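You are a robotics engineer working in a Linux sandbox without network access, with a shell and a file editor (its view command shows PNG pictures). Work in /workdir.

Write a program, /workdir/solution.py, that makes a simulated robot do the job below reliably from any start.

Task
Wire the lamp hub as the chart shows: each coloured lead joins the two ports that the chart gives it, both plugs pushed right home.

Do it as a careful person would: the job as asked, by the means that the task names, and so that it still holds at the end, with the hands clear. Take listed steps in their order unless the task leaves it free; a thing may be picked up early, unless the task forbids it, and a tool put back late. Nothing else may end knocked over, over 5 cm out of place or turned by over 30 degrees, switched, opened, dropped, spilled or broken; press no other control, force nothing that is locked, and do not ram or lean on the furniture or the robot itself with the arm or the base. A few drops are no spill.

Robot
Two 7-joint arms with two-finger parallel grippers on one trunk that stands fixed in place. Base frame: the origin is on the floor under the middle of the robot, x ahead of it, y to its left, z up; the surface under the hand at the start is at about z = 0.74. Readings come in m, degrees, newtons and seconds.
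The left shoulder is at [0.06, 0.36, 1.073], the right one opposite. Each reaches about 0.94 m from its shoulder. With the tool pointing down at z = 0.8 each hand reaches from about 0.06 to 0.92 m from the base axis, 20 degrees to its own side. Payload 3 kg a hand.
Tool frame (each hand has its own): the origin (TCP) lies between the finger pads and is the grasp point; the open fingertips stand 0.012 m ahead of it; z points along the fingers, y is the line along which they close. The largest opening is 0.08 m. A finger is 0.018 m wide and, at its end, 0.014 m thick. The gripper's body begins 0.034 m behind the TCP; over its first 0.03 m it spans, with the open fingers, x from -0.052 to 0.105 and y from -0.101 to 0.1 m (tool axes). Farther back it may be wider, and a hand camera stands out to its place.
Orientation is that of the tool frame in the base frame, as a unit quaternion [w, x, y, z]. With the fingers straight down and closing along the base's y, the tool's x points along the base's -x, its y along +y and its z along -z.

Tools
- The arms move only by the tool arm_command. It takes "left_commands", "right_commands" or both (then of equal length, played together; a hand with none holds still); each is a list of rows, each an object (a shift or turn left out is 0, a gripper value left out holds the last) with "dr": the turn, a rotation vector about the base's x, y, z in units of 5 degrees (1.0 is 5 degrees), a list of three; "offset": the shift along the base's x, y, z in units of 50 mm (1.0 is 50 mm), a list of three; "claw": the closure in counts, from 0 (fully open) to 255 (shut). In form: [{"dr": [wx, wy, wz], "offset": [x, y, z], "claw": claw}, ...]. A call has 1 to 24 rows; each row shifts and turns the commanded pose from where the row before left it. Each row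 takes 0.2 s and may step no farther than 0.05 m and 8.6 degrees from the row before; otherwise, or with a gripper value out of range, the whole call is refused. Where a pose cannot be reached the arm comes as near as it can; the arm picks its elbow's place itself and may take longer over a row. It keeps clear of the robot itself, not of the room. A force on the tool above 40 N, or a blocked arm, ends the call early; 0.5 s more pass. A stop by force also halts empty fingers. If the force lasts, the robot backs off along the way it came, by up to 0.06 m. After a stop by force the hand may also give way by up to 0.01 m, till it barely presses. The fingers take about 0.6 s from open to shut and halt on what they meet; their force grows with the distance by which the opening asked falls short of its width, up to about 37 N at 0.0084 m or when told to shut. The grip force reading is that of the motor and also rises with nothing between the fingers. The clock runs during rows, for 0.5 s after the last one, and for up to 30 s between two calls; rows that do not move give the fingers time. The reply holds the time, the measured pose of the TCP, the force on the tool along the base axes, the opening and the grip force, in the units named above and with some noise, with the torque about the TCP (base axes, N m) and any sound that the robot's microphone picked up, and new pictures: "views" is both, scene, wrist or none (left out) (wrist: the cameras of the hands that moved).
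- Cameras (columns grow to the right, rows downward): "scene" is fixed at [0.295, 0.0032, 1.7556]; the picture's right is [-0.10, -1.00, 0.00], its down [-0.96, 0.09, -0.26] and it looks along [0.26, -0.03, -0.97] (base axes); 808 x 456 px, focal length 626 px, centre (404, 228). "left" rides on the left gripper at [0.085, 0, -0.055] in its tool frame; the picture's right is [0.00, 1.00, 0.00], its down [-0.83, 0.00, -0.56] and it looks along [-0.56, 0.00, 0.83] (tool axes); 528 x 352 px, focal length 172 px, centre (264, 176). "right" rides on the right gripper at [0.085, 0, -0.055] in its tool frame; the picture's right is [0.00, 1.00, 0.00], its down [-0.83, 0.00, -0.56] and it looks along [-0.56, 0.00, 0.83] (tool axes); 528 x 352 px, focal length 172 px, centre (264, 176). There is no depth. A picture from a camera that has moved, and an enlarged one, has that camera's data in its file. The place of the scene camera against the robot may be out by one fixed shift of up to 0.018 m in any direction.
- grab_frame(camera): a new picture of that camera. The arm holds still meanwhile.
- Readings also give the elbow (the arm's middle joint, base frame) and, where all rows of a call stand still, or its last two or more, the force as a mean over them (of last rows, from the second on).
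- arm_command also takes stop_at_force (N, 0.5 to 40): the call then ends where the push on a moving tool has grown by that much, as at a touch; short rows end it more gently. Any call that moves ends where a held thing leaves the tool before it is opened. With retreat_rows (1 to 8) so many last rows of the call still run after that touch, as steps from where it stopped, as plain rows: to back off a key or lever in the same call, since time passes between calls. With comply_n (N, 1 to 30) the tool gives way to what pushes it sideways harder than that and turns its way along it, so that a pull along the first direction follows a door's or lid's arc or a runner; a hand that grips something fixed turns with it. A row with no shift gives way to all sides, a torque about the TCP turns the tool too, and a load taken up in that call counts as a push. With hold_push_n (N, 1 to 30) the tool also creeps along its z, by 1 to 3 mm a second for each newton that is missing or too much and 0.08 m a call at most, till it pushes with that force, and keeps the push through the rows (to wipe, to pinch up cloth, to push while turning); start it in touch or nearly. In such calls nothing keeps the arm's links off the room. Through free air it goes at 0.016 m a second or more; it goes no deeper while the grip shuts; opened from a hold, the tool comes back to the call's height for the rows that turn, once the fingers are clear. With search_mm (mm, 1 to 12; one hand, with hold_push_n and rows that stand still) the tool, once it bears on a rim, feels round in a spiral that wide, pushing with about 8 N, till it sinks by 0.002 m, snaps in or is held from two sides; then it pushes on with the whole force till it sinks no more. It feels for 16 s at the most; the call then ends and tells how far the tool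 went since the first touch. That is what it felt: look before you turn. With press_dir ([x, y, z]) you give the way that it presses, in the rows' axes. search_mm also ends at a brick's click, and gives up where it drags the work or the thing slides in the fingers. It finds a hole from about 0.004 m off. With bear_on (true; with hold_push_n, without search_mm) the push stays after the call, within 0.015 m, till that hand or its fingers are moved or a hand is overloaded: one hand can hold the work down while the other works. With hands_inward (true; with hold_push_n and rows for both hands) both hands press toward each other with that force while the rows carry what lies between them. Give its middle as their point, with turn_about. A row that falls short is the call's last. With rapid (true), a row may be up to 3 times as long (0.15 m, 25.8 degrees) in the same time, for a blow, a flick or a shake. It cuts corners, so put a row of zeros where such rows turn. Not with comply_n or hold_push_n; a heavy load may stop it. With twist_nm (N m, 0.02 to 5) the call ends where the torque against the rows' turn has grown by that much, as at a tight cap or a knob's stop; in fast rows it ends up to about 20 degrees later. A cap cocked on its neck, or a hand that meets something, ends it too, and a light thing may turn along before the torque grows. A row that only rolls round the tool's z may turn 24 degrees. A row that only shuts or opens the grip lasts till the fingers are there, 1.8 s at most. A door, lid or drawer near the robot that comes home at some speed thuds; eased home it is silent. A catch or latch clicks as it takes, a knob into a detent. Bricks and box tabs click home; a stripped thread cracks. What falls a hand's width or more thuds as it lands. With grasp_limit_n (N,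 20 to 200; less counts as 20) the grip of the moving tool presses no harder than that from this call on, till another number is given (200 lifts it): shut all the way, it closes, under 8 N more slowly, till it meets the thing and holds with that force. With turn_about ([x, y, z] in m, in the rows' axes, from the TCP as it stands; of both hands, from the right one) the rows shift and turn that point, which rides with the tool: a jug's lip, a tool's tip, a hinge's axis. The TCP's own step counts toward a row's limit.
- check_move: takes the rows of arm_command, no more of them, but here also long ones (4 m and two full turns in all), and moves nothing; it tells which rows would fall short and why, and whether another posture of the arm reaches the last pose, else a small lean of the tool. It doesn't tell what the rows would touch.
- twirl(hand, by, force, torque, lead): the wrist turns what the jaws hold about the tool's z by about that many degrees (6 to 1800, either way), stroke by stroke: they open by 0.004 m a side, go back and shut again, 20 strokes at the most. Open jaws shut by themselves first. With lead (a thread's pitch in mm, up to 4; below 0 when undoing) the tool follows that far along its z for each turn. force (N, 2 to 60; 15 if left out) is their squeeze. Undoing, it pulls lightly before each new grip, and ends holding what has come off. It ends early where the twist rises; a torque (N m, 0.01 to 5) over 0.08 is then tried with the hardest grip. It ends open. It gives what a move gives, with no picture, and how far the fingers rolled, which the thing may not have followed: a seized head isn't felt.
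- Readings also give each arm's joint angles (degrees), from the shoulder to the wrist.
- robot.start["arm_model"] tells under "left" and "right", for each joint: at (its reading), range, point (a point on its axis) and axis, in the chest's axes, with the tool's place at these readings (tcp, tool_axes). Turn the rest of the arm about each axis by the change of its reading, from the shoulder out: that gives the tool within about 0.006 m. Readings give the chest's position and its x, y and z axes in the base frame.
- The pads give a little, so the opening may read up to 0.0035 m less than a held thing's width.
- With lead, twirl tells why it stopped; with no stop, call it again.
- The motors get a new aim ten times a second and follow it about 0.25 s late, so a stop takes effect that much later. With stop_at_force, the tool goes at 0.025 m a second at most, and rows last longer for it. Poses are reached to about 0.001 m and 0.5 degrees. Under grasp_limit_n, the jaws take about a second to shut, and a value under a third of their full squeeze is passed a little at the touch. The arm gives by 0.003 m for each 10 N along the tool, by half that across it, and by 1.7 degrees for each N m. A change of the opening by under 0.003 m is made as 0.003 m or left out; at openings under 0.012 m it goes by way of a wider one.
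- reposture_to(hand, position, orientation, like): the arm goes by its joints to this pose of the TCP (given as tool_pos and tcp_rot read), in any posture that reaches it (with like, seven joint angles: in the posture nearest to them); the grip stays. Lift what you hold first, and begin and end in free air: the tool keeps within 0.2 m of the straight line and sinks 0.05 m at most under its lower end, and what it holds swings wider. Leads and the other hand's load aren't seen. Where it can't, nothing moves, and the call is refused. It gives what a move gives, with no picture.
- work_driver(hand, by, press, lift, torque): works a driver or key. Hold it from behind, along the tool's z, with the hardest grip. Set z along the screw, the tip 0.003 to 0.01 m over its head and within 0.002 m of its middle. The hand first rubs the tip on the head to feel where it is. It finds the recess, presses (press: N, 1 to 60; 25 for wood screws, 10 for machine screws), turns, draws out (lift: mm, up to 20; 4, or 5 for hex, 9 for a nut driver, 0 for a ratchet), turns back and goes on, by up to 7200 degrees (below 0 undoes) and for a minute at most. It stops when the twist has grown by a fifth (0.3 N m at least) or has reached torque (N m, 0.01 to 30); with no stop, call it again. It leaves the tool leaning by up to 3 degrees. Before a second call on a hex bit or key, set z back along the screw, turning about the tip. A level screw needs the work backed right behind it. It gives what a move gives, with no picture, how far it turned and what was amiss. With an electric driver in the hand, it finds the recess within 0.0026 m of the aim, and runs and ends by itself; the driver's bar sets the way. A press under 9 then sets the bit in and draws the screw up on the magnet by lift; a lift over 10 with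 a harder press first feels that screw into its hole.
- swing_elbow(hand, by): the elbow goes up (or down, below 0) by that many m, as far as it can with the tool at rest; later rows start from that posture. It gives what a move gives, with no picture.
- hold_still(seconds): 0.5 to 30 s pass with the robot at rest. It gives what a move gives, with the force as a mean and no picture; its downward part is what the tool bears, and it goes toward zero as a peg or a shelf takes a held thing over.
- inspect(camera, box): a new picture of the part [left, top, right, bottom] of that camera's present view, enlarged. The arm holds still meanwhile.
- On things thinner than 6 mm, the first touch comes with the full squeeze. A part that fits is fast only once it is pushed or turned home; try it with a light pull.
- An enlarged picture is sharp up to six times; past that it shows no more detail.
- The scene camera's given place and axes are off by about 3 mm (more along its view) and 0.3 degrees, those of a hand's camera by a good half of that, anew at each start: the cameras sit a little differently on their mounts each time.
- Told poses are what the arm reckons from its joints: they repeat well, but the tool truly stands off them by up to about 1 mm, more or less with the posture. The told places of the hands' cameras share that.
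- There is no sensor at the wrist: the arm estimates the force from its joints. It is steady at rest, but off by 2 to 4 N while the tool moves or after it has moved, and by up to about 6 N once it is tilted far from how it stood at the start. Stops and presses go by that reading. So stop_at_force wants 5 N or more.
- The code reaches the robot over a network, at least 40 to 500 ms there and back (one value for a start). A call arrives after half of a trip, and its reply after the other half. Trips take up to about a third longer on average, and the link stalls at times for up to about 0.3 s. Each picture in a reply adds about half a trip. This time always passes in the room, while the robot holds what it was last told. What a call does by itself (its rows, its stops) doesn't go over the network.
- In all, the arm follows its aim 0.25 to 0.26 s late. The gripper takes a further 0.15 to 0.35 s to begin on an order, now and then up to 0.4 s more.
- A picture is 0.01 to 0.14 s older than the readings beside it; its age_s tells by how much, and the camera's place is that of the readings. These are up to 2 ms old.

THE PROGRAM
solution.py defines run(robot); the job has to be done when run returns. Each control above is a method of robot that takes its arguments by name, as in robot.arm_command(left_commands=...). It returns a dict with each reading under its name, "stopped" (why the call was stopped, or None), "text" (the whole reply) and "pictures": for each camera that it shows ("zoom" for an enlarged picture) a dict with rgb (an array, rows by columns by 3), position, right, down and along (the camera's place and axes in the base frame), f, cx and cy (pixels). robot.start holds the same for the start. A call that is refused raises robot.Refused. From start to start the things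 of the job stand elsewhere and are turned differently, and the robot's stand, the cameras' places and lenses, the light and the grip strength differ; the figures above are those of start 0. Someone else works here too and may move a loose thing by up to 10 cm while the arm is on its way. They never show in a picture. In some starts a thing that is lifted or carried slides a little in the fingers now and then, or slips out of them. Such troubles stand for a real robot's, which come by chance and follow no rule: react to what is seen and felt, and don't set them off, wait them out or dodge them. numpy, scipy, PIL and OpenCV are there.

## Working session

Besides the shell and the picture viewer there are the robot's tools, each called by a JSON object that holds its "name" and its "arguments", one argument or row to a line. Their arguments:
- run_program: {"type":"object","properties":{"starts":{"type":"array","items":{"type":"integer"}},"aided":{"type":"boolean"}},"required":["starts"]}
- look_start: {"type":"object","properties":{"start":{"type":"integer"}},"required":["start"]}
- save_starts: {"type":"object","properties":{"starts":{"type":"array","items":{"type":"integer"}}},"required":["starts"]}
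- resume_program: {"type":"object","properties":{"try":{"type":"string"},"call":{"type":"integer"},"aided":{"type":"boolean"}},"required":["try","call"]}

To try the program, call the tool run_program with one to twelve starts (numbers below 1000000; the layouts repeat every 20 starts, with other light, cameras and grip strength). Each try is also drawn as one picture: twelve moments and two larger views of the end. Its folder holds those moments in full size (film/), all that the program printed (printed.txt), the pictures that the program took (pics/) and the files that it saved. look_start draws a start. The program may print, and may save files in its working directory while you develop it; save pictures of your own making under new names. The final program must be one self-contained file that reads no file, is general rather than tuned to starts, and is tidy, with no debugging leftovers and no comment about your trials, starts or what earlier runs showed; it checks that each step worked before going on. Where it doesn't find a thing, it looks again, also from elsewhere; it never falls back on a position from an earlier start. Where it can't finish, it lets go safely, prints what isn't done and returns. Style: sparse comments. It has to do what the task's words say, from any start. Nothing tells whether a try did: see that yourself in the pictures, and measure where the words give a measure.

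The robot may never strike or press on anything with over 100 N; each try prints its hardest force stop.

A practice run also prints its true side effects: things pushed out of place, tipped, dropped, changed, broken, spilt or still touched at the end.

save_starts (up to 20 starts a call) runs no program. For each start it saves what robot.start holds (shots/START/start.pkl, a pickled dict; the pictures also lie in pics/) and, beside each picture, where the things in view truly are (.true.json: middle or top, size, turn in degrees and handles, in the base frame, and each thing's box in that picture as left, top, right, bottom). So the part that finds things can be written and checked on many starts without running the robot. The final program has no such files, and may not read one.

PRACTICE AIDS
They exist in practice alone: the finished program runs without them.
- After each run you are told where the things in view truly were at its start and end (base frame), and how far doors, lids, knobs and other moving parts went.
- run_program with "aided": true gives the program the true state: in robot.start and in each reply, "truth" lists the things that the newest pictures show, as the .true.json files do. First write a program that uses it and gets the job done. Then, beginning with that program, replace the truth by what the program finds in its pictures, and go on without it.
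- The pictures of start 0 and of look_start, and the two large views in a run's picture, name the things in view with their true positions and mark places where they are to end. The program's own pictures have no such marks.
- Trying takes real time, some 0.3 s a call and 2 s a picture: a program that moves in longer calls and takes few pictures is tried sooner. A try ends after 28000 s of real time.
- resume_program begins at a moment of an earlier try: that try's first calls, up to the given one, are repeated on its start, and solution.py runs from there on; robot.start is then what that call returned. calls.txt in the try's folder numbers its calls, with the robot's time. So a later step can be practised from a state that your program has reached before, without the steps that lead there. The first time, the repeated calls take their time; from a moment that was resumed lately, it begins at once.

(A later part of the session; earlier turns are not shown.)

```bash
cd /workdir; grep -B2 "passed its limit" runs/010_start1*/log.txt | sed 's/runs.010_start//; s/log.txt//' | cut -c1-210 | head -40; sed -n '/^\[93[3-9] /,/^\[944 /p' runs/010_start111/log.txt | cut -c1-220
```

```text
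104/-[390 716]    > left  at [0.6554 0.1469 0.8646] F [-3.2  0.  -0.1] w 0.0  
104/-[391 718]    > left  at [0.6552 0.1462 0.8375] F [-0.7  0.  -1.5] w 0.0  
104/:[392 720]    > left {'stop_at_force': 7} at [0.6552 0.1453 0.8291] F [-1.9 -1.   0.2] w 0.0054 STOP ['stopped in row 7 (left hand): the force on the tool passed its limit at 40 N (the readings are from aft
--
105/-[248 362]    > left  at [0.6038 0.1806 0.8368] F [ 0.3 -1.1  0.2] w 0.0  
105/-[249 364]    > left {'stop_at_force': 7} at [0.6031 0.1806 0.8283] F [-0.2 -1.2  0.4] w 0.0 STOP ["stopped in row 7 (left hand): the force on the tool changed by as much as was asked; the commanded pose no
105/:[250 365]    > left {'hold_push_n': 25, 'press_dir': [0, 0, -1], 'bear_on': True} at [0.6032 0.1801 0.8287] F [ 0.7 -2.  -0.9] w 0.0055 STOP ['stopped in row 3 (left hand): the force on the tool passed its
--
105/-[447 672]    > right  at [ 0.5986 -0.3041  0.8627] F [-0.3  1.1 -0.7] w 0.0  
105/-[448 673]    > right  at [ 0.5993 -0.3042  0.8363] F [1.1 0.3 0.7] w 0.0  
105/:[449 675]    > right {'stop_at_force': 7} at [ 0.5989 -0.3042  0.8289] F [2.1 1.1 0.1] w 0.0088 STOP ['stopped in row 6 (right hand): the force on the tool passed its limit at 40 N (the readings are from a
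--
105/-[666 1002]    > right  at [ 0.4239 -0.303   0.7747] F [0.2 0.2 0.8] w 0.014  
105/-[667 1004]    > right {'stop_at_force': 10} at [ 0.4238 -0.3032  0.7624] F [-10.9   1.5  28.5] w 0.014  
105/:[668 1004]    > right  at [ 0.4238 -0.3031  0.7624] F [-1.3  1.4  3. ] w 0.0026 STOP ['stopped in row 1 (right hand): the force on the tool passed its limit at 49 N (the readings are from after the stop); 
--
106/-[150 232]    > left  at [0.7036 0.0357 0.8637] F [-0.2  0.3  0.4] w 0.0  
106/-[151 234]    > left  at [0.7024 0.0343 0.8368] F [-0.6  1.1 -0.5] w 0.0  
106/:[152 236]    > left {'stop_at_force': 7} at [0.7026 0.0338 0.8283] F [-1.   0.3  0.3] w 0.01 STOP ['stopped in row 6 (left hand): the force on the tool passed its limit at 40 N (the readings are from after
--
107/-[67 133]    > right  at [ 0.7054 -0.1765  0.8364] F [ 0.9 -0.3  0.9] w 0.0  
107/-[68 135]    > right {'stop_at_force': 7} at [ 0.7055 -0.1761  0.8287] F [0.3 0.2 1.8] w 0.0 STOP ["stopped in row 8 (right hand): the force on the tool changed by as much as was asked; the commanded pose n
107/:[69 136]    > right {'hold_push_n': 25, 'press_dir': [0, 0, -1], 'bear_on': True} at [ 0.7056 -0.1765  0.8288] F [0.3 0.8 1.2] w 0.0087 STOP ['stopped in row 2 (right hand): the force on the tool passed it
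--
109/-[435 754]    > right  at [ 0.5981 -0.1514  0.8641] F [ 2.3 -1.   3.1] w 0.0  
109/-[436 756]    > right  at [ 0.5987 -0.1501  0.838 ] F [ 2.1 -0.3 -0.1] w 0.0  
109/:[437 758]    > right {'stop_at_force': 7} at [ 0.5993 -0.1498  0.8287] F [ 2.7 -0.3  0.2] w 0.006 STOP ['stopped in row 7 (right hand): the force on the tool passed its limit at 40 N (the readings are from
--
113/-[322 491]    > left  at [0.6514 0.3116 0.8388] F [1.2 0.  0.8] w 0.0  
113/-[323 494]    > left {'stop_at_force': 7} at [0.6512 0.3111 0.8278] F [-0.5  0.4  2.7] w 0.0 STOP ["stopped in row 9 (left hand): the force on the tool changed by as much as was asked; the commanded pose no
113/:[324 495]    > left {'hold_push_n': 25, 'press_dir': [0, 0, -1], 'bear_on': True} at [0.6514 0.3107 0.8279] F [0.3 0.7 1. ] w 0.0 STOP ['stopped in row 2 (left hand): the force on the tool passed its limit
--
113/-[520 793]    > right  at [ 0.6451 -0.1474  0.8653] F [-2.9 -0.3  0.5] w 0.0  
113/-[521 794]    > right  at [ 0.6451 -0.1492  0.8381] F [-1.7  1.5 -0.1] w 0.0  
113/:[522 796]    > right {'stop_at_force': 7} at [ 0.6458 -0.1482  0.8287] F [-1.8  0.3  1. ] w 0.01 STOP ['stopped in row 7 (right hand): the force on the tool passed its limit at 40 N (the readings are from 
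[933 1509]    > left  at [0.5802 0.0861 0.8467] F [ 1.  -1.1  0.9] w 0.0  
[934 1510]    > left {'stop_at_force': 10} at [0.5795 0.0857 0.8243] F [-1.2 -0.3  2.8] w 0.0  
[935 1512]    > left {'stop_at_force': 9} at [0.5771 0.0873 0.7882] F [0.2 1.5 1.5] w 0.0  
[936 1514]    > left  at [0.5771 0.0873 0.7882] F [0.2 1.4 1.5] w 0.019  
[937 1515]    > left {'stop_at_force': 10} at [0.5778 0.087  0.7742] F [0.7 1.5 2. ] w 0.019  
[938 1516]    > left  at [0.5778 0.087  0.7741] F [0.8 1.5 1.9] w 0.0035  
[938 1516] gripped 0.0035 Load(colour='purple', middle=([-0.0458,  0.0132,  0.0174]), axis=([-0.9465,  0.2619,  0.1884]), kind='cord') z 0.0008
[938 1516] drag [-24.5986  63.8779  -0.    ]
[939 1520]    > left {'stop_at_force': 10} at [0.5531 0.1503 0.7741] F [ 0.9 -2.4  3.6] w 0.0035  
[940 1521]    > left  at [0.5531 0.1504 0.7741] F [ 0.9 -2.   3.7] w 0.0205  
[941 1523]    > left  at [0.5527 0.1504 0.8465] F [ 0.2 -0.5 -1.3] w 0.0205  
[942 1526]    > left  at [0.5499 0.2517 1.0011] F [ 1.3 -1.4 -0.2] w 0.0205  ['heard: thud']
[943 1529]    > right  at [ 0.5497 -0.1456  0.9996] F [ 1.2 -0.3  0.2] w 0.0  
[945 1529] loose purple [((0.96), 222, 212, 95), ((0.76), 54, 34, -8), ((0.74), 167, 163, 90), ((0.61), 98, 22, -7), ((0.58), 156, 200, 122)]
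[945 1529] MOVE purple (222, 212, 95) left port 0 cost 1.4
[946 1533]    > right  at [ 0.4191 -0.5491  0.9994] F [ 1.2  0.6 -1.6] w 0.0  
[947 1534]    > left  at [0.5342 0.295  0.8522] F [ 0.9 -1.5  3.2] w 0.0  
[949 1536]    > left  at [0.5351 0.1947 0.8512] F [-0.2 -0.2  0.6] w 0.0  
[951 1537]    > left  at [0.5891 0.2451 0.852 ] F [-1.1  0.8 -0.4] w 0.0  
[952 1537] study purple rough [ 0.5163  0.2743  0.756  94.6667  0.    ] fit [  0.5156   0.2736   0.7622  91.93   -26.6267]
[952 1537] grasp Grasp(position=([0.5155, 0.2745, 0.7684]), yaw=(91.92997020073648), pitch=(0.0), opening=(0.021), kind='barrel') cost 19.0 cord 13 d 0.213
[953 1542]    > left  at [0.5166 0.2732 0.8462] F [ 1.6 -1.2 -1.2] w 0.0  
[954 1543]    > left {'stop_at_force': 10} at [0.5173 0.2733 0.8195] F [0.3 1.  0.7] w 0.0  
[955 1543] last look [-1.3465 -0.6615  0.0136  0.3528  0.0186] share 0.97
[956 1546]    > left {'stop_at_force': 9} at [0.5143 0.2741 0.7832] F [0.5 0.7 2.8] w 0.0  
[957 1547]    > left  at [0.5145 0.2741 0.7831] F [0.5 0.8 2.5] w 0.021  
[958 1548]    > left {'stop_at_force': 10} at [0.5144 0.2737 0.7694] F [0.7 1.1 1.5] w 0.021  
[959 1550]    > left  at [0.5144 0.2737 0.7694] F [0.6 1.  1.5] w 0.01  
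[959 1550] gripped 0.01 Load(colour='purple', middle=([0.0008, 0.0002, 0.0071]), axis=([-0.8928,  0.0078,  0.4504]), kind='barrel') z 0.0010
[960 1554]    > left {'stop_at_force': 12} at [0.5157 0.244  0.8508] F [-1.2  1.1 -2.2] w 0.01  
[961 1558]    > left {'stop_at_force': 12} at [0.5878 0.3013 0.8517] F [ 0.2 -0.4 -1.1] w 0.0101  
[962 1560]    > left {'stop_at_force': 12} at [0.5879 0.3015 0.8059] F [0.3 0.5 2.2] w 0.0101  
[963 1564]    > left {'stop_at_force': 7} at [0.5683 0.2967 0.7691] F [0.1 0.2 1.2] w 0.0101 STOP ["stopped in row 16 (left hand): the force on the tool changed by as much as was asked; the commanded pose now lies on the
[964 1565]    > left  at [0.5683 0.2966 0.7691] F [0.3 0.1 1. ] w 0.0202  
[965 1567]    > left  at [0.5678 0.2963 0.8456] F [ 0.7 -1.2 -1.4] w 0.0202  
[966 1568]    > left  at [0.548  0.2525 1.0007] F [ 0.8  1.1 -1.6] w 0.0202  
[967 1571]    > right  at [ 0.5489 -0.1463  0.9994] F [ 0.6 -1.9  0.2] w 0.0  
[969 1571] loose purple [((0.97), 242, 165, 42), ((0.92), 156, 185, 58), ((0.78), 176, 140, 160), ((0.74), 55, 31, -4), ((0.63), 112, 215, -100)]
[969 1571] MOVE purple (242, 165, 42) left port 0 cost 1.4
[970 1575]    > right  at [ 0.4192 -0.5488  0.9997] F [ 1.4 -1.9 -0.2] w 0.0  
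[971 1576]    > left  at [0.5567 0.326  0.8507] F [ 0.  -0.7  1.2] w 0.0  
[973 1578]    > left  at [0.5572 0.226  0.8505] F [ 0.6  1.1 -1. ] w 0.0  
[975 1579]    > left  at [0.6119 0.276  0.8504] F [ 0.8 -1.1 -0.4] w 0.0  
[976 1579] study purple rough [ 0.563   0.2945  0.756  42.      0.    ] fit [  0.5638   0.2942   0.7565  40.2144 -15.3288]
[976 1579] grasp Grasp(position=([0.5623, 0.2929, 0.7639]), yaw=(40.214424654811125), pitch=(0.0), opening=(0.021), kind='firm') cost 0.0 cord 14 d 0.165
[977 1582]    > left  at [0.5622 0.292  0.8457] F [ 0.4 -1.5  0.7] w 0.0  
[978 1584]    > left {'stop_at_force': 10} at [0.5613 0.2927 0.8137] F [ 0.  -0.2  0.8] w 0.0  
[979 1584] last look [-0.6019  0.6811 -0.0103 -0.0941 -0.0091] share 1.00
[980 1586]    > left {'stop_at_force': 9} at [0.5631 0.2923 0.7778] F [-0.8  0.9  0.6] w 0.0  
[981 1587]    > left  at [0.5631 0.2924 0.7778] F [-0.7  0.9  0.6] w 0.021  
[982 1589]    > left {'stop_at_force': 10} at [0.563  0.2925 0.7643] F [-0.9  1.1  0.8] w 0.021  
[983 1590]    > left  at [0.563  0.2925 0.7643] F [-0.8  1.   0.5] w 0.01  
[983 1590] gripped 0.01 Load(colour='purple', middle=([-0.0016,  0.0017,  0.0078]), axis=([-0.9639, -0.    ,  0.2663]), kind='firm') z 0.0004
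[984 1594]    > left {'stop_at_force': 12} at [0.5398 0.2733 0.8501] F [ 1.4  0.1 -1.1] w 0.01  
[985 1600]    > left {'stop_at_force': 12} at [0.6385 0.3477 0.851 ] F [-1.5 -1.6 -1. ] w 0.01  
[986 1602]    > left {'stop_at_force': 12} at [0.6767 0.3478 0.8172] F [-0.5 -1.3 -0.7] w 0.01  
[987 1609]    > right  at [0.751  0.0387 0.8626] F [-0.6  0.1  0.3] w 0.0  
[988 1610]    > right  at [0.7502 0.04   0.8359] F [ 0.2  0.4 -0.7] w 0.0  
[989 1613]    > right {'stop_at_force': 7} at [0.7506 0.0403 0.8284] F [ 1.1 -0.3  0.7] w 0.0 STOP ["stopped in row 9 (right hand): the force on the tool changed by as much as was asked; the commanded pose now lies on th
[990 1614]    > right {'hold_push_n': 25, 'press_dir': [0, 0, -1], 'bear_on': True} at [0.7507 0.0405 0.8283] F [-6.2 -4.4 23.8] w 0.0  
[990 1614] holding at -0.014344083019880383 [0.7507 0.0405 0.8283] [-6.2 -4.4 23.8]
[991 1616]    > left {'stop_at_force': 12} at [0.6861 0.3475 0.7927] F [-1.5 -0.5 -0.6] w 0.01  
[992 1616] in hand [-1.0537  0.1747 -0.0003  0.1843  3.4574] share 1.00 SLID w 0.01
[993 1618]    > left {'stop_at_force': 12} at [0.6876 0.3478 0.7929] F [-0.1 -1.5 -2. ] w 0.01  
[994 1620]    > left {'stop_at_force': 8} at [0.7058 0.3481 0.7922] F [ 2.2  0.1 -0.3] w 0.01 STOP ["stopped in row 9 (left hand): the force on the tool changed by as much as was asked; the commanded pose now lies on the
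[994 1620] entered gap 6.7 force [ 2.2  0.1 -0.3] 
[995 1621]    > left  at [0.7058 0.3481 0.7922] F [-1.9  0.5  1. ] w 0.01  
[996 1622]    > left  at [0.7064 0.3483 0.7921] F [-3.5  1.2  1.2] w 0.01  
[997 1622]    > left  at [0.7073 0.3484 0.7921] F [-5.4 -0.4  1.6] w 0.01  
[998 1623]    > left  at [0.7082 0.3484 0.7923] F [-7.4  0.2  0. ] w 0.01  
[999 1624]    > left  at [0.7088 0.3483 0.7922] F [-9.1  0.2  1.7] w 0.01  
[1000 1625]    > left  at [0.7095 0.3484 0.7924] F [-11.2   0.6   0.3] w 0.01  
[1001 1626]    > left  at [0.7098 0.3484 0.7924] F [-12.4   0.7   0.5] w 0.01  
[1002 1626]    > left  at [0.7118 0.3485 0.7921] F [-11.5  -0.4   0.6] w 0.01  
[1003 1627]    > left  at [0.7127 0.3483 0.7924] F [-11.5   0.5   0.3] w 0.01  
[1004 1628]    > left  at [0.7144 0.3485 0.7921] F [-11.3  -0.1   0.5] w 0.01  ['heard: snap']
[1004 1628] push left 0 6.7/2,0,1 6.1/3,1,1 5.2/5,-0,2 4.3/7,0,0 3.7/9,0,2 3.0/11,1,0 2.7/12,1,0 0.7/12,-0,1 -0.2/11,0,0 -1.9/11,-0,0 heard: snap w 0.01
[1005 1629]    > left  at [0.7144 0.3484 0.792 ] F [ 0.1  0.1 -2.6] w 0.01  
[1006 1630]    > left  at [0.7142 0.3487 0.7925] F [-1.4 -0.6 -1. ] w 0.02  
[1007 1632]    > left  at [0.7134 0.3485 0.8441] F [ 2.1 -0.1 -0.7] w 0.02  
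[1008 1633]    > left  at [0.7628 0.3493 0.8489] F [0.3 0.3 0. ] w 0.02  
[1009 1633] seated left 0 purple gap -1.63 aside 0.46 score 1.73 share 1.00 snapped
[1009 1633] hub shifted [ 0.0016  0.     -0.    ]
[1010 1634]    > right  at [0.7506 0.0394 0.8619] F [ 0.1  1.1 -2.5] w 0.0  
[1011 1639]    > right  at [ 0.4204 -0.5474  1.0011] F [-0.6  1.7  1.1] w 0.0  
[1012 1641]    > left  at [0.7652 0.349  0.8494] F [-0.4 -0.7 -1.4] w 0.02  
[1013 1641] seated left 0 purple gap 0.44 aside 0.26 score 1.93 share 1.00 snapped
[1014 1642]    > left  at [0.7646 0.3094 0.8487] F [-0.6  0.4 -1.5] w 0.02  
[1015 1642] seated left 1 yellow gap 1.88 aside 0.17 score 1.90 share 1.00 snapped
[1016 1643]    > left  at [0.7647 0.2681 0.8497] F [1.  0.9 0.6] w 0.02  
[1017 1643] seated left 2 orange gap 0.66 aside 0.33 score 1.83 share 0.80 snapped
[1018 1644]    > left  at [0.7648 0.1986 0.8496] F [-1.5  0.6  0.9] w 0.02  
[1019 1644] seated left 3 yellow gap 0.23 aside 0.76 score 1.93 share 0.93 snapped
[1020 1645]    > left  at [0.7652 0.1595 0.8491] F [-0.1  0.2  0.9] w 0.02  
[1021 1645] seated left 4 blue gap 1.51 aside 0.61 score 1.53 share 0.93 snapped
[1022 1646]    > left  at [0.7654 0.1185 0.8499] F [ 1.6  1.8 -1.1] w 0.02  
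[1023 1646] seated left 5 purple gap 0.23 aside 1.02 score 2.00 share 0.93 snapped
[1024 1648]    > left  at [0.7651 0.0795 0.8493] F [-0.7  1.8 -0.5] w 0.02  
[1025 1648] seated left 6 green gap 1.32 aside 0.01 score 2.00 share 0.97 snapped
[1026 1652]    > left  at [0.4197 0.5498 1.0001] F [ 0.  -0.8  0.1] w 0.02  
[1027 1656]    > right  at [0.7477 0.0322 0.8514] F [1.1 0.9 0. ] w 0.0  
[1028 1656] seated right 7 orange gap 0.25 aside 0.52 score 1.70 share 1.00 snapped
[1029 1657]    > right  at [0.764  0.0025 0.8516] F [ 1.7  1.8 -0.6] w 0.0  
[1030 1658]    > right  at [ 0.7641 -0.0039  0.8508] F [-0.7  0.8  1.5] w 0.0  
[1031 1658] seated right 8 white gap 0.24 aside 0.24 score 2.00 share 1.00 snapped
[1032 1660]    > right  at [ 0.7656 -0.043   0.8506] F [ 0.7 -0.1 -0.6] w 0.0  
[1033 1660] seated right 9 red gap 0.77 aside -0.25 score 1.80 share 1.00 snapped
[1034 1661]    > right  at [ 0.7658 -0.1132  0.8506] F [ 1.   1.2 -0.6] w 0.0  
[1035 1661] seated right 10 blue gap 6.00 aside -1.00 score 0.27 share 0.00 
[1036 1662]    > right  at [ 0.7661 -0.1531  0.8503] F [-0.7  1.9  0.6] w 0.0  
[1037 1662] seated right 11 green gap 0.92 aside 0.18 score 1.90 share 1.00 snapped
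[1038 1663]    > right  at [ 0.7666 -0.2176  0.8505] F [ 0.5  0.9 -0.7] w 0.0  
[1039 1663] seated right 12 red gap 1.35 aside 0.28 score 1.77 share 0.97 snapped
[1040 1664]    > right  at [ 0.7668 -0.2583  0.8512] F [-0.6  1.   0.2] w 0.0  
[1041 1664] seated right 13 white gap 1.27 aside 0.75 score 1.61 share 0.89 snapped
[1041 1664] home [0, 1, 2, 3, 4, 5, 6, 7, 8, 9, 11, 12, 13] proud []
[1042 1666]    > right  at [ 0.5915 -0.2196  0.9504] F [ 3.1  0.  -1.1] w 0.0  
[1043 1668]    > left  at [0.5897 0.3217 0.9492] F [-0.9  0.7  0. ] w 0.02  
[1045 1668] loose blue [((0.86), 62, 146, -70), ((0.68), 127, 118, -56), ((0.67), 96, 156, 106), ((0.65), 85, 26, -8), ((0.61), 184, 171, 148)]
[1045 1668] MOVE blue (62, 146, -70) left (-1, 134) cost 3.4
[1046 1672]    > right  at [ 0.4204 -0.5518  1.0005] F [-1.4  0.8 -0.2] w 0.0  
[1047 1673]    > left  at [0.5895 0.19   0.8489] F [-0.9  0.4  0.1] w 0.0  
[1049 1675]    > left  at [0.5902 0.0903 0.8495] F [ 0.1 -0.3 -0.4] w 0.0  
[1051 1676]    > left  at [0.6452 0.1397 0.8498] F [ 0.9 -0.3 -0.5] w 0.0  
[1052 1676] study blue rough [  0.5844   0.1144   0.756  -70.4      0.    ] fit [  0.5806   0.1002   0.765  -50.3311 -33.4752]
< truncated lines 161-300 >
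... -42) left (-11, 140) cost 3.4
[1191 1922]    > right  at [ 0.4212 -0.5475  1.0001] F [ 0.8 -0.5 -1.2] w 0.0  
[1192 1925]    > left  at [0.5386 0.0808 0.8493] F [-0.5 -2.1 -1.5] w 0.0  
[1194 1926]    > left  at [ 0.5384 -0.0189  0.8504] F [-0.3 -1.4 -1.7] w 0.0  
[1196 1928]    > left  at [0.5924 0.0301 0.8496] F [ 0.6  0.8 -0.7] w 0.0  
[1197 1928] study blue rough [  0.5439   0.0111   0.756  -41.7143   0.    ] fit [  0.5447   0.0093   0.7551 -41.689   -1.3842]
[1197 1928] grasp Grasp(position=([0.5432, 0.0107, 0.7639]), yaw=(-41.68896916001023), pitch=(0.0), opening=(0.021), kind='firm') cost 0.0 cord 4 d 0.186
[1198 1931]    > left  at [0.543  0.0111 0.8449] F [ 1.   0.6 -1.6] w 0.0  
[1199 1933]    > left {'stop_at_force': 10} at [0.5431 0.0108 0.814 ] F [ 0.6 -0.6  1.1] w 0.0  
[1200 1933] last look [ 0.2702 -0.2726 -0.0328 -0.5027 -0.0112] share 0.93
[1201 1935]    > left {'stop_at_force': 9} at [0.5432 0.0095 0.7777] F [ 0.6 -1.   0.8] w 0.0  
[1202 1936]    > left  at [0.5432 0.0095 0.7778] F [ 0.6 -1.   0.7] w 0.021  
[1203 1938]    > left {'stop_at_force': 10} at [0.5431 0.0094 0.7635] F [ 0.6 -0.9  1.6] w 0.021  
[1204 1939]    > left  at [0.5431 0.0095 0.7634] F [ 0.5 -0.9  1.6] w 0.0097  
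[1204 1939] gripped 0.0097 Load(colour='blue', middle=([-0.0016,  0.001 ,  0.0084]), axis=([-0.9999, -0.0151,  0.0028]), kind='firm') z -0.0005
[1205 1943]    > left {'stop_at_force': 12} at [0.5206 0.0293 0.8498] F [ 0.5  1.6 -1.3] w 0.0097  
[1206 1948]    > left {'stop_at_force': 12} at [0.6091 0.0385 0.8504] F [-0.4  0.  -0.7] w 0.0097  
[1207 1950]    > left {'stop_at_force': 12} at [0.6085 0.0387 0.8055] F [ 0.1 -1.1  1.2] w 0.0097  
[1208 1954]    > left {'stop_at_force': 7} at [0.5893 0.0411 0.7646] F [ 1.2 -0.9  0.7] w 0.0097  
[1209 1955]    > left  at [0.5893 0.0411 0.7646] F [ 1.2 -0.8  0.7] w 0.0197  
[1210 1956]    > left  at [0.5897 0.0415 0.8448] F [ 0.2 -0.1 -1.3] w 0.0197  
[1211 1959]    > left  at [0.5901 0.3237 0.9502] F [ 1.2  0.7 -1.5] w 0.0197  
[1212 1962]    > right  at [ 0.5927 -0.2166  0.9499] F [-0.7 -1.3 -0.5] w 0.0  
[1214 1962] loose blue [((0.96), -8, 137, -21), ((0.95), -13, 138, 4), ((0.85), 151, 110, -170), ((0.62), -1, 162, -95), ((0.6), 31, 191, -129)]
[1214 1962] MOVE blue (-8, 137, -21) left (-41, 188) cost 3.9
[1215 1966]    > right  at [ 0.4214 -0.5482  1.0005] F [ 1.  -1.1  1.6] w 0.0  
[1216 1968]    > left  at [0.5838 0.1065 0.8503] F [ 0.7 -2.4 -1.2] w 0.0  
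[1218 1970]    > left  at [0.5832 0.0061 0.8496] F [ 1.5  0.1 -0.8] w 0.0  
[1220 1972]    > left  at [0.6379 0.0548 0.8497] F [0.  0.4 0. ] w 0.0  
[1221 1972] study blue rough [  0.5939   0.0444   0.756  -21.3333   0.    ] fit [  0.5932   0.0413   0.757   -8.4918 -12.6811]
[1221 1972] grasp Grasp(position=([0.5912, 0.0416, 0.7641]), yaw=(-8.491822592050596), pitch=(0.0), opening=(0.021), kind='firm') cost 0.0 cord 4 d 0.138
[1222 1974]    > left  at [0.5918 0.0421 0.8447] F [ 1.8 -1.5  0.9] w 0.0  
[1223 1976]    > left {'stop_at_force': 10} at [0.592  0.0417 0.8129] F [ 0.3 -0.9  0.7] w 0.0  
[1224 1976] last look [ 0.1417 -0.0072 -0.0046  0.1045  0.0029] share 1.00
[1225 1978]    > left {'stop_at_force': 9} at [0.5911 0.0406 0.7771] F [ 0.5 -2.6  1. ] w 0.0  
[1226 1980]    > left  at [0.5911 0.0407 0.7772] F [ 0.5 -2.6  1. ] w 0.021  
[1227 1981]    > left {'stop_at_force': 10} at [0.5908 0.0409 0.7636] F [ 0.9 -1.8 -0.1] w 0.021  
[1228 1983]    > left  at [0.5907 0.0403 0.7635] F [ 1.1 -2.2 -0.3] w 0.0098  
[1228 1983] gripped 0.0098 Load(colour='blue', middle=([-0.0024,  0.0008,  0.0066]), axis=([-0.9746, -0.0019,  0.2241]), kind='firm') z -0.0006
[1229 1987]    > left {'stop_at_force': 12} at [0.5609 0.045  0.8493] F [ 0.7 -1.1 -0.3] w 0.0098  
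[1230 1990]    > left {'stop_at_force': 12} at [0.5594 0.0086 0.8494] F [2.1 1.4 0.1] w 0.0098  
[1231 1992]    > left {'stop_at_force': 12} at [0.559  0.008  0.8044] F [ 1.1  0.4 -0.8] w 0.0098  
[1232 1996]    > left {'stop_at_force': 7} at [0.54   0.012  0.7641] F [ 1.3 -0.4  2.4] w 0.0098  
[1233 1997]    > left  at [0.5398 0.0121 0.7641] F [ 1.3 -0.4  0.9] w 0.0198  
[1234 1999]    > left  at [0.5394 0.0121 0.8441] F [ 0.1  0.2 -1.3] w 0.0198  
[1235 2002]    > left  at [0.5915 0.3233 0.9486] F [ 0.5 -0.5 -0.7] w 0.0198  
[1236 2005]    > right  at [ 0.5932 -0.2135  0.9499] F [ 2.1 -0.9  1.2] w 0.0  
[1238 2005] loose blue [((0.98), -40, 188, -39), ((0.98), -40, 186, -38), ((0.91), 125, 139, -164), ((0.67), 23, 186, -143), ((0.64), 35, 170, -172)]
[1238 2005] MOVE blue (-40, 188, -39) left (-11, 140) cost 3.4
[1239 2008]    > right  at [ 0.4213 -0.5479  1.0008] F [ 1.4 -0.5 -0.8] w 0.0  
[1240 2010]    > left  at [0.5375 0.0836 0.8491] F [ 1.  -1.6 -0.6] w 0.0  
[1242 2012]    > left  at [ 0.5384 -0.0167  0.8493] F [0.7 1.  0.2] w 0.0  
[1244 2014]    > left  at [0.5933 0.0316 0.8491] F [ 0.5  0.5 -0.1] w 0.0  
[1245 2014] study blue rough [  0.5434   0.0127   0.756  -39.4286   0.    ] fit [  0.5448   0.0109   0.7549 -38.2105  -1.0732]
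[1245 2014] grasp Grasp(position=([0.5432, 0.0121, 0.7639]), yaw=(-38.21052501014802), pitch=(0.0), opening=(0.021), kind='firm') cost 0.0 cord 4 d 0.186
[1246 2017]    > left  at [0.5436 0.0134 0.8443] F [ 1.   0.1 -0.6] w 0.0  
[1247 2019]    > left {'stop_at_force': 10} at [0.544  0.0131 0.8125] F [1.2 0.9 0.9] w 0.0  
[1248 2019] last look [ 0.6786 -0.1598 -0.0297 -0.0501 -0.0122] share 1.00
[1249 2021]    > left {'stop_at_force': 9} at [0.5438 0.011  0.7771] F [1.2 1.5 1.7] w 0.0  
[1250 2022]    > left  at [0.5438 0.011  0.7771] F [1.3 1.7 1.6] w 0.021  
[1251 2024]    > left {'stop_at_force': 10} at [0.5436 0.0111 0.7627] F [-0.3 -0.5  0.8] w 0.021  
[1252 2025]    > left  at [0.5434 0.0112 0.7627] F [-0.4 -0.7  0.8] w 0.01  
[1252 2025] gripped 0.01 Load(colour='blue', middle=([-0.0016,  0.0008,  0.0078]), axis=([-0.9999, -0.0078,  0.0065]), kind='firm') z -0.0012
[1253 2029]    > left {'stop_at_force': 12} at [0.5193 0.0292 0.8495] F [ 0.9  0.1 -2. ] w 0.01  
[1254 2034]    > left {'stop_at_force': 12} at [0.6102 0.0393 0.8492] F [-1.7 -0.3 -2.6] w 0.01  
[1255 2036]    > left {'stop_at_force': 12} at [0.61   0.0391 0.8045] F [0.2 0.5 0.5] w 0.01  
[1256 2040]    > left {'stop_at_force': 7} at [0.5909 0.042  0.7635] F [ 0.9 -2.3  1.5] w 0.01  
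[1257 2041]    > left  at [0.591  0.0421 0.7637] F [ 0.6 -2.3  1.2] w 0.02  
[1258 2042]    > left  at [0.5899 0.042  0.8435] F [ 0.1 -0.5 -0.9] w 0.02  
[1259 2045]    > left  at [0.5913 0.3244 0.9488] F [-0.3 -1.9  0.1] w 0.02  
[1260 2048]    > right  at [ 0.5926 -0.2163  0.9501] F [-0.6  0.7 -0.3] w 0.0  
[1262 2048] loose blue [((0.97), -8, 135, -18), ((0.96), -12, 138, 8), ((0.7), 83, 22, -2), ((0.64), -3, 165, -100), ((0.57), 163, 24, 16)]
[1262 2048] MOVE blue (-8, 135, -18) left (-41, 188) cost 3.9
[1263 2052]    > right  at [ 0.4212 -0.5479  1.0003] F [-0.3  1.9  0. ] w 0.0  
[1264 2054]    > left  at [0.5858 0.1067 0.8483] F [ 1.  -0.7  0.5] w 0.0  
[1265 2056]    > left  at [0.5834 0.1027 0.8507] F [ 2.1  1.1 -0.2] w 0.0  
[1267 2057]    > left  at [0.5832 0.0026 0.8504] F [ 0.6  0.4 -0.6] w 0.0  
[1269 2058]    > left  at [0.638  0.0521 0.8507] F [ 0.8 -0.8 -1. ] w 0.0  
[1270 2058] study blue rough [  0.5954   0.0448   0.756  -18.4      0.    ] fit [  0.5945   0.0418   0.7571  -5.9791 -12.8213]
[1270 2058] grasp Grasp(position=([0.5926, 0.042 , 0.7643]), yaw=(-5.979112091091679), pitch=(0.0), opening=(0.021), kind='firm') cost 0.0 cord 4 d 0.136
[1271 2061]    > left  at [0.5923 0.0407 0.8454] F [ 1.8 -0.9  0.6] w 0.0  
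[1272 2062]    > left {'stop_at_force': 10} at [0.592  0.0407 0.8141] F [-1.5 -0.8  2.5] w 0.0  
[1273 2062] last look [ 0.2052  0.0399 -0.0047  0.0963  0.0024] share 1.00
[1274 2065]    > left {'stop_at_force': 9} at [0.593  0.0414 0.7779] F [-1.2 -0.1  2.4] w 0.0  
[1275 2066]    > left  at [0.593  0.0414 0.7778] F [-1.1 -0.1  2.4] w 0.021  
[1276 2068]    > left {'stop_at_force': 10} at [0.5929 0.0412 0.7647] F [-0.4 -0.7  0.9] w 0.021  
[1277 2069]    > left  at [0.5929 0.0412 0.7648] F [-0.3 -0.5  1.1] w 0.01  
[1277 2069] gripped 0.01 Load(colour='blue', middle=([-0.0017,  0.0008,  0.0076]), axis=([-0.9751, -0.0035,  0.2217]), kind='firm') z 0.0005
[1278 2073]    > left {'stop_at_force': 12} at [0.5634 0.0442 0.8507] F [ 1.1 -0.5 -1.3] w 0.01  
[1279 2075]    > left {'stop_at_force': 12} at [0.5589 0.0055 0.8509] F [ 1.   2.1 -0.8] w 0.01  
[1280 2078]    > left {'stop_at_force': 12} at [0.5586 0.0059 0.806 ] F [ 1.   1.7 -0.5] w 0.01  
[1281 2081]    > left {'stop_at_force': 7} at [0.5393 0.0098 0.7652] F [0.2 0.1 0.1] w 0.01  
[1282 2082]    > left  at [0.5393 0.0098 0.7653] F [0.1 0.  0.1] w 0.02  
[1283 2084]    > left  at [0.5385 0.0099 0.8449] F [-0.2  1.  -1.3] w 0.02  
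[1284 2087]    > left  at [0.59   0.3209 0.9507] F [-0.2 -0.6 -0.2] w 0.02  
[1285 2090]    > right  at [ 0.5932 -0.2166  0.9503] F [ 0.3 -0.7 -0.7] w 0.0  
[1287 2090] loose blue [((0.98), -42, 189, -38), ((0.98), -43, 189, -38), ((0.92), 123, 139, -156), ((0.7), 31, 169, 32), ((0.68), 21, 187, -148)]
[1287 2090] MOVE blue (-42, 189, -38) left (-5, 136) cost 3.4
[1288 2094]    > right  at [ 0.4218 -0.5479  1.0006] F [1.3 0.1 0.1] w 0.0  
[1289 2097]    > left  at [0.5336 0.0786 0.8502] F [ 1.5 -0.6  0.5] w 0.0  
[1291 2098]    > left  at [ 0.5338 -0.0219  0.8507] F [0.9 0.2 1. ] w 0.0  
[1293 2100]    > left  at [0.5879 0.0266 0.8502] F [0.  0.7 0. ] w 0.0  
[1294 2100] study blue rough [  0.5416   0.0109   0.756  -37.7778   0.    ] fit [  0.543    0.0092   0.7547 -37.1527  -0.8818]
[1294 2100] grasp Grasp(position=([0.5414, 0.0104, 0.7639]), yaw=(-37.152724561912294), pitch=(0.0), opening=(0.021), kind='firm') cost 0.0 cord 4 d 0.188
[1295 2104]    > left  at [0.5405 0.0098 0.8458] F [1.1 0.  0.2] w 0.0  
[1296 2105]    > left {'stop_at_force': 10} at [0.541  0.0099 0.8142] F [-0.7  0.5  1.9] w 0.0  
[1297 2105] last look [ 0.5187 -0.4488 -0.0258 -0.1225 -0.0137] share 1.00
[1298 2108]    > left {'stop_at_force': 9} at [0.5414 0.0087 0.7782] F [0.9 1.3 1.5] w 0.0  
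[1299 2109]    > left  at [0.541  0.009  0.7782] F [0.7 1.1 0.6] w 0.021  
[1300 2111]    > left {'stop_at_force': 10} at [0.5409 0.0089 0.764 ] F [1.4 1.2 0.4] w 0.021  
[1301 2112]    > left  at [0.541  0.0088 0.7641] F [1.5 1.2 0.4] w 0.0097  
[1301 2112] gripped 0.0097 Load(colour='blue', middle=([-0.0021,  0.0015,  0.0094]), axis=([-1.    , -0.0033,  0.004 ]), kind='firm') z 0.0002
[1302 2116]    > left {'stop_at_force': 12} at [0.5174 0.0269 0.8505] F [ 3.2 -1.3 -1.2] w 0.0097  
[1303 2120]    > left {'stop_at_force': 12} at [0.6113 0.0434 0.851 ] F [-0.9  0.2  0. ] w 0.0097  
[1304 2123]    > left {'stop_at_force': 12} at [0.6116 0.0433 0.8058] F [-0.6 -1.1  0.4] w 0.0097  
[1305 2127]    > left {'stop_at_force': 7} at [0.5919 0.0463 0.7652] F [ 1.1 -0.2  1.3] w 0.0097  
[1306 2128]    > left  at [0.5919 0.0464 0.7653] F [1.  0.1 1.3] w 0.0197  
[1307 2129]    > left  at [0.5921 0.0463 0.8454] F [ 1.1  0.6 -1.9] w 0.0197  
[1308 2132]    > left  at [0.5891 0.322  0.9502] F [ 0.4 -2.  -2.4] w 0.0197  
[1309 2135]    > right  at [ 0.5929 -0.2166  0.9512] F [-0.6  0.7  0.3] w 0.0  
[1311 2135] loose blue [((0.97), -3, 134, -22), ((0.92), -9, 136, 16), ((0.8), 155, 108, -176), ((0.78), 105, 166, 88), ((0.63), -2, 157, -95)]
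[1311 2135] MOVE blue (-3, 134, -22) left (-41, 188) cost 3.9
[1312 2139]    > right  at [ 0.4212 -0.5478  1.    ] F [-0.7  0.6  1.2] w 0.0  
[1313 2141]    > left  at [0.5853 0.1107 0.851 ] F [ 1.9 -1.3 -0.8] w 0.0  
[1315 2143]    > left  at [0.586  0.0098 0.8502] F [-0.6 -0.7 -1.3] w 0.0  
[1317 2144]    > left  at [0.6402 0.0589 0.8504] F [ 2.2  0.6 -1.1] w 0.0  
[1318 2144] study blue rough [  0.5966   0.05     0.756  -22.4      0.    ] fit [  0.5956   0.0459   0.758   -3.7334 -16.5023]
[1318 2144] grasp Grasp(position=([0.5936, 0.0461, 0.7653]), yaw=(-3.733371022042064), pitch=(0.0), opening=(0.021), kind='firm') cost 0.0 cord 4 d 0.135
[1319 2148]    > left  at [0.5937 0.0451 0.8447] F [ 0.4 -2.4  0.8] w 0.0  
[1320 2149]    > left {'stop_at_force': 10} at [0.5937 0.0453 0.8147] F [1.2 0.5 1. ] w 0.0  
[1321 2149] last look [ 0.1627  0.0089 -0.0018  0.2641  0.0023] share 1.00
[1322 2152]    > left {'stop_at_force': 9} at [0.5935 0.0445 0.778 ] F [ 0.1 -1.1  1.7] w 0.0  
[1323 2153]    > left  at [0.5935 0.0445 0.778 ] F [ 0.  -1.3  1.6] w 0.021  
[1324 2154]    > left {'stop_at_force': 10} at [0.5936 0.0444 0.7652] F [-1.  -0.8  1.5] w 0.021  
[1325 2156]    > left  at [0.5936 0.0445 0.7652] F [-1.  -0.8  1.6] w 0.01  
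[1325 2156] gripped 0.01 Load(colour='blue', middle=([-0.002 ,  0.0017,  0.0072]), axis=([-0.9588,  0.0083,  0.2841]), kind='firm') z -0.0001
[1326 2160]    > left {'stop_at_force': 12} at [0.5636 0.0461 0.85  ] F [ 1.   0.6 -2. ] w 0.01  
[1327 2162]    > left {'stop_at_force': 12} at [0.5585 0.0063 0.8501] F [ 1.5  0.6 -1.4] w 0.01  
[1328 2164]    > left {'stop_at_force': 12} at [0.5582 0.0063 0.805 ] F [ 0.4 -0.8  1.1] w 0.01  
[1329 2168]    > left {'stop_at_force': 7} at [0.5393 0.01   0.765 ] F [0.8 1.  0.1] w 0.01  
[1330 2169]    > left  at [0.5392 0.01   0.765 ] F [0.6 0.9 0.1] w 0.02  
[1331 2171]    > left  at [0.5384 0.0104 0.8438] F [ 1.7 -1.3 -1.2] w 0.02  
[1332 2173]    > left  at [0.59   0.3228 0.9495] F [ 1.1  0.2 -1. ] w 0.02  
[1333 2177]    > right  at [ 0.5926 -0.2162  0.9501] F [ 0.  -0.2  0.2] w 0.0  
[1335 2177] loose blue [((0.98), -43, 188, -36), ((0.98), -43, 188, -36), ((0.91), 121, 142, -156), ((0.7), 20, 186, -146), ((0.68), 32, 167, -168)]
[1335 2177] MOVE blue (-43, 188, -36) left (-11, 140) cost 3.4
[1336 2180]    > right  at [ 0.421  -0.5482  1.0004] F [-0.6  0.1 -1.3] w 0.0  
[1337 2183]    > left  at [0.5349 0.0762 0.8496] F [0.3 0.6 0.3] w 0.0  
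[1339 2184]    > left  at [ 0.5348 -0.024   0.8496] F [ 1.4  0.9 -0.1] w 0.0  
[1341 2186]    > left  at [0.5899 0.0265 0.8495] F [ 1.3 -1.5  0. ] w 0.0  
[1342 2186] study blue rough [  0.5427   0.0093   0.756  -36.       0.    ] fit [  0.544    0.0085   0.7544 -35.9739  -0.3944]
[1342 2186] grasp Grasp(position=([0.5424, 0.0096, 0.7639]), yaw=(-35.97386916830578), pitch=(0.0), opening=(0.021), kind='firm') cost 0.0 cord 4 d 0.187
[1343 2188]    > left  at [0.5424 0.0101 0.8446] F [ 0.9  0.2 -0.3] w 0.0  
[1344 2190]    > left {'stop_at_force': 10} at [0.5423 0.0105 0.8132] F [ 0.  -0.5  0.8] w 0.0  
[1345 2190] last look [ 0.6681 -0.5176 -0.025   0.0376 -0.0123] share 1.00
[1346 2192]    > left {'stop_at_force': 9} at [0.5429 0.0079 0.777 ] F [ 1.1 -0.7  1.7] w 0.0  
[1347 2193]    > left  at [0.5429 0.0079 0.7771] F [ 1.1 -0.8  1.6] w 0.021  
[1348 2195]    > left {'stop_at_force': 10} at [0.5427 0.0076 0.7635] F [ 1.3 -0.8  2.3] w 0.021  
[1349 2196]    > left  at [0.5427 0.0076 0.7635] F [ 1.3 -0.8  2.2] w 0.0096  
[1349 2196] gripped 0.0096 Load(colour='blue', middle=([-0.0015,  0.0014,  0.0092]), axis=([-1.    , -0.0033, -0.0073]), kind='firm') z -0.0004
[1350 2201]    > left {'stop_at_force': 12} at [0.5183 0.0249 0.8503] F [ 1.1  0.2 -0.6] w 0.0096  
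[1350 2201] TIME UP
```

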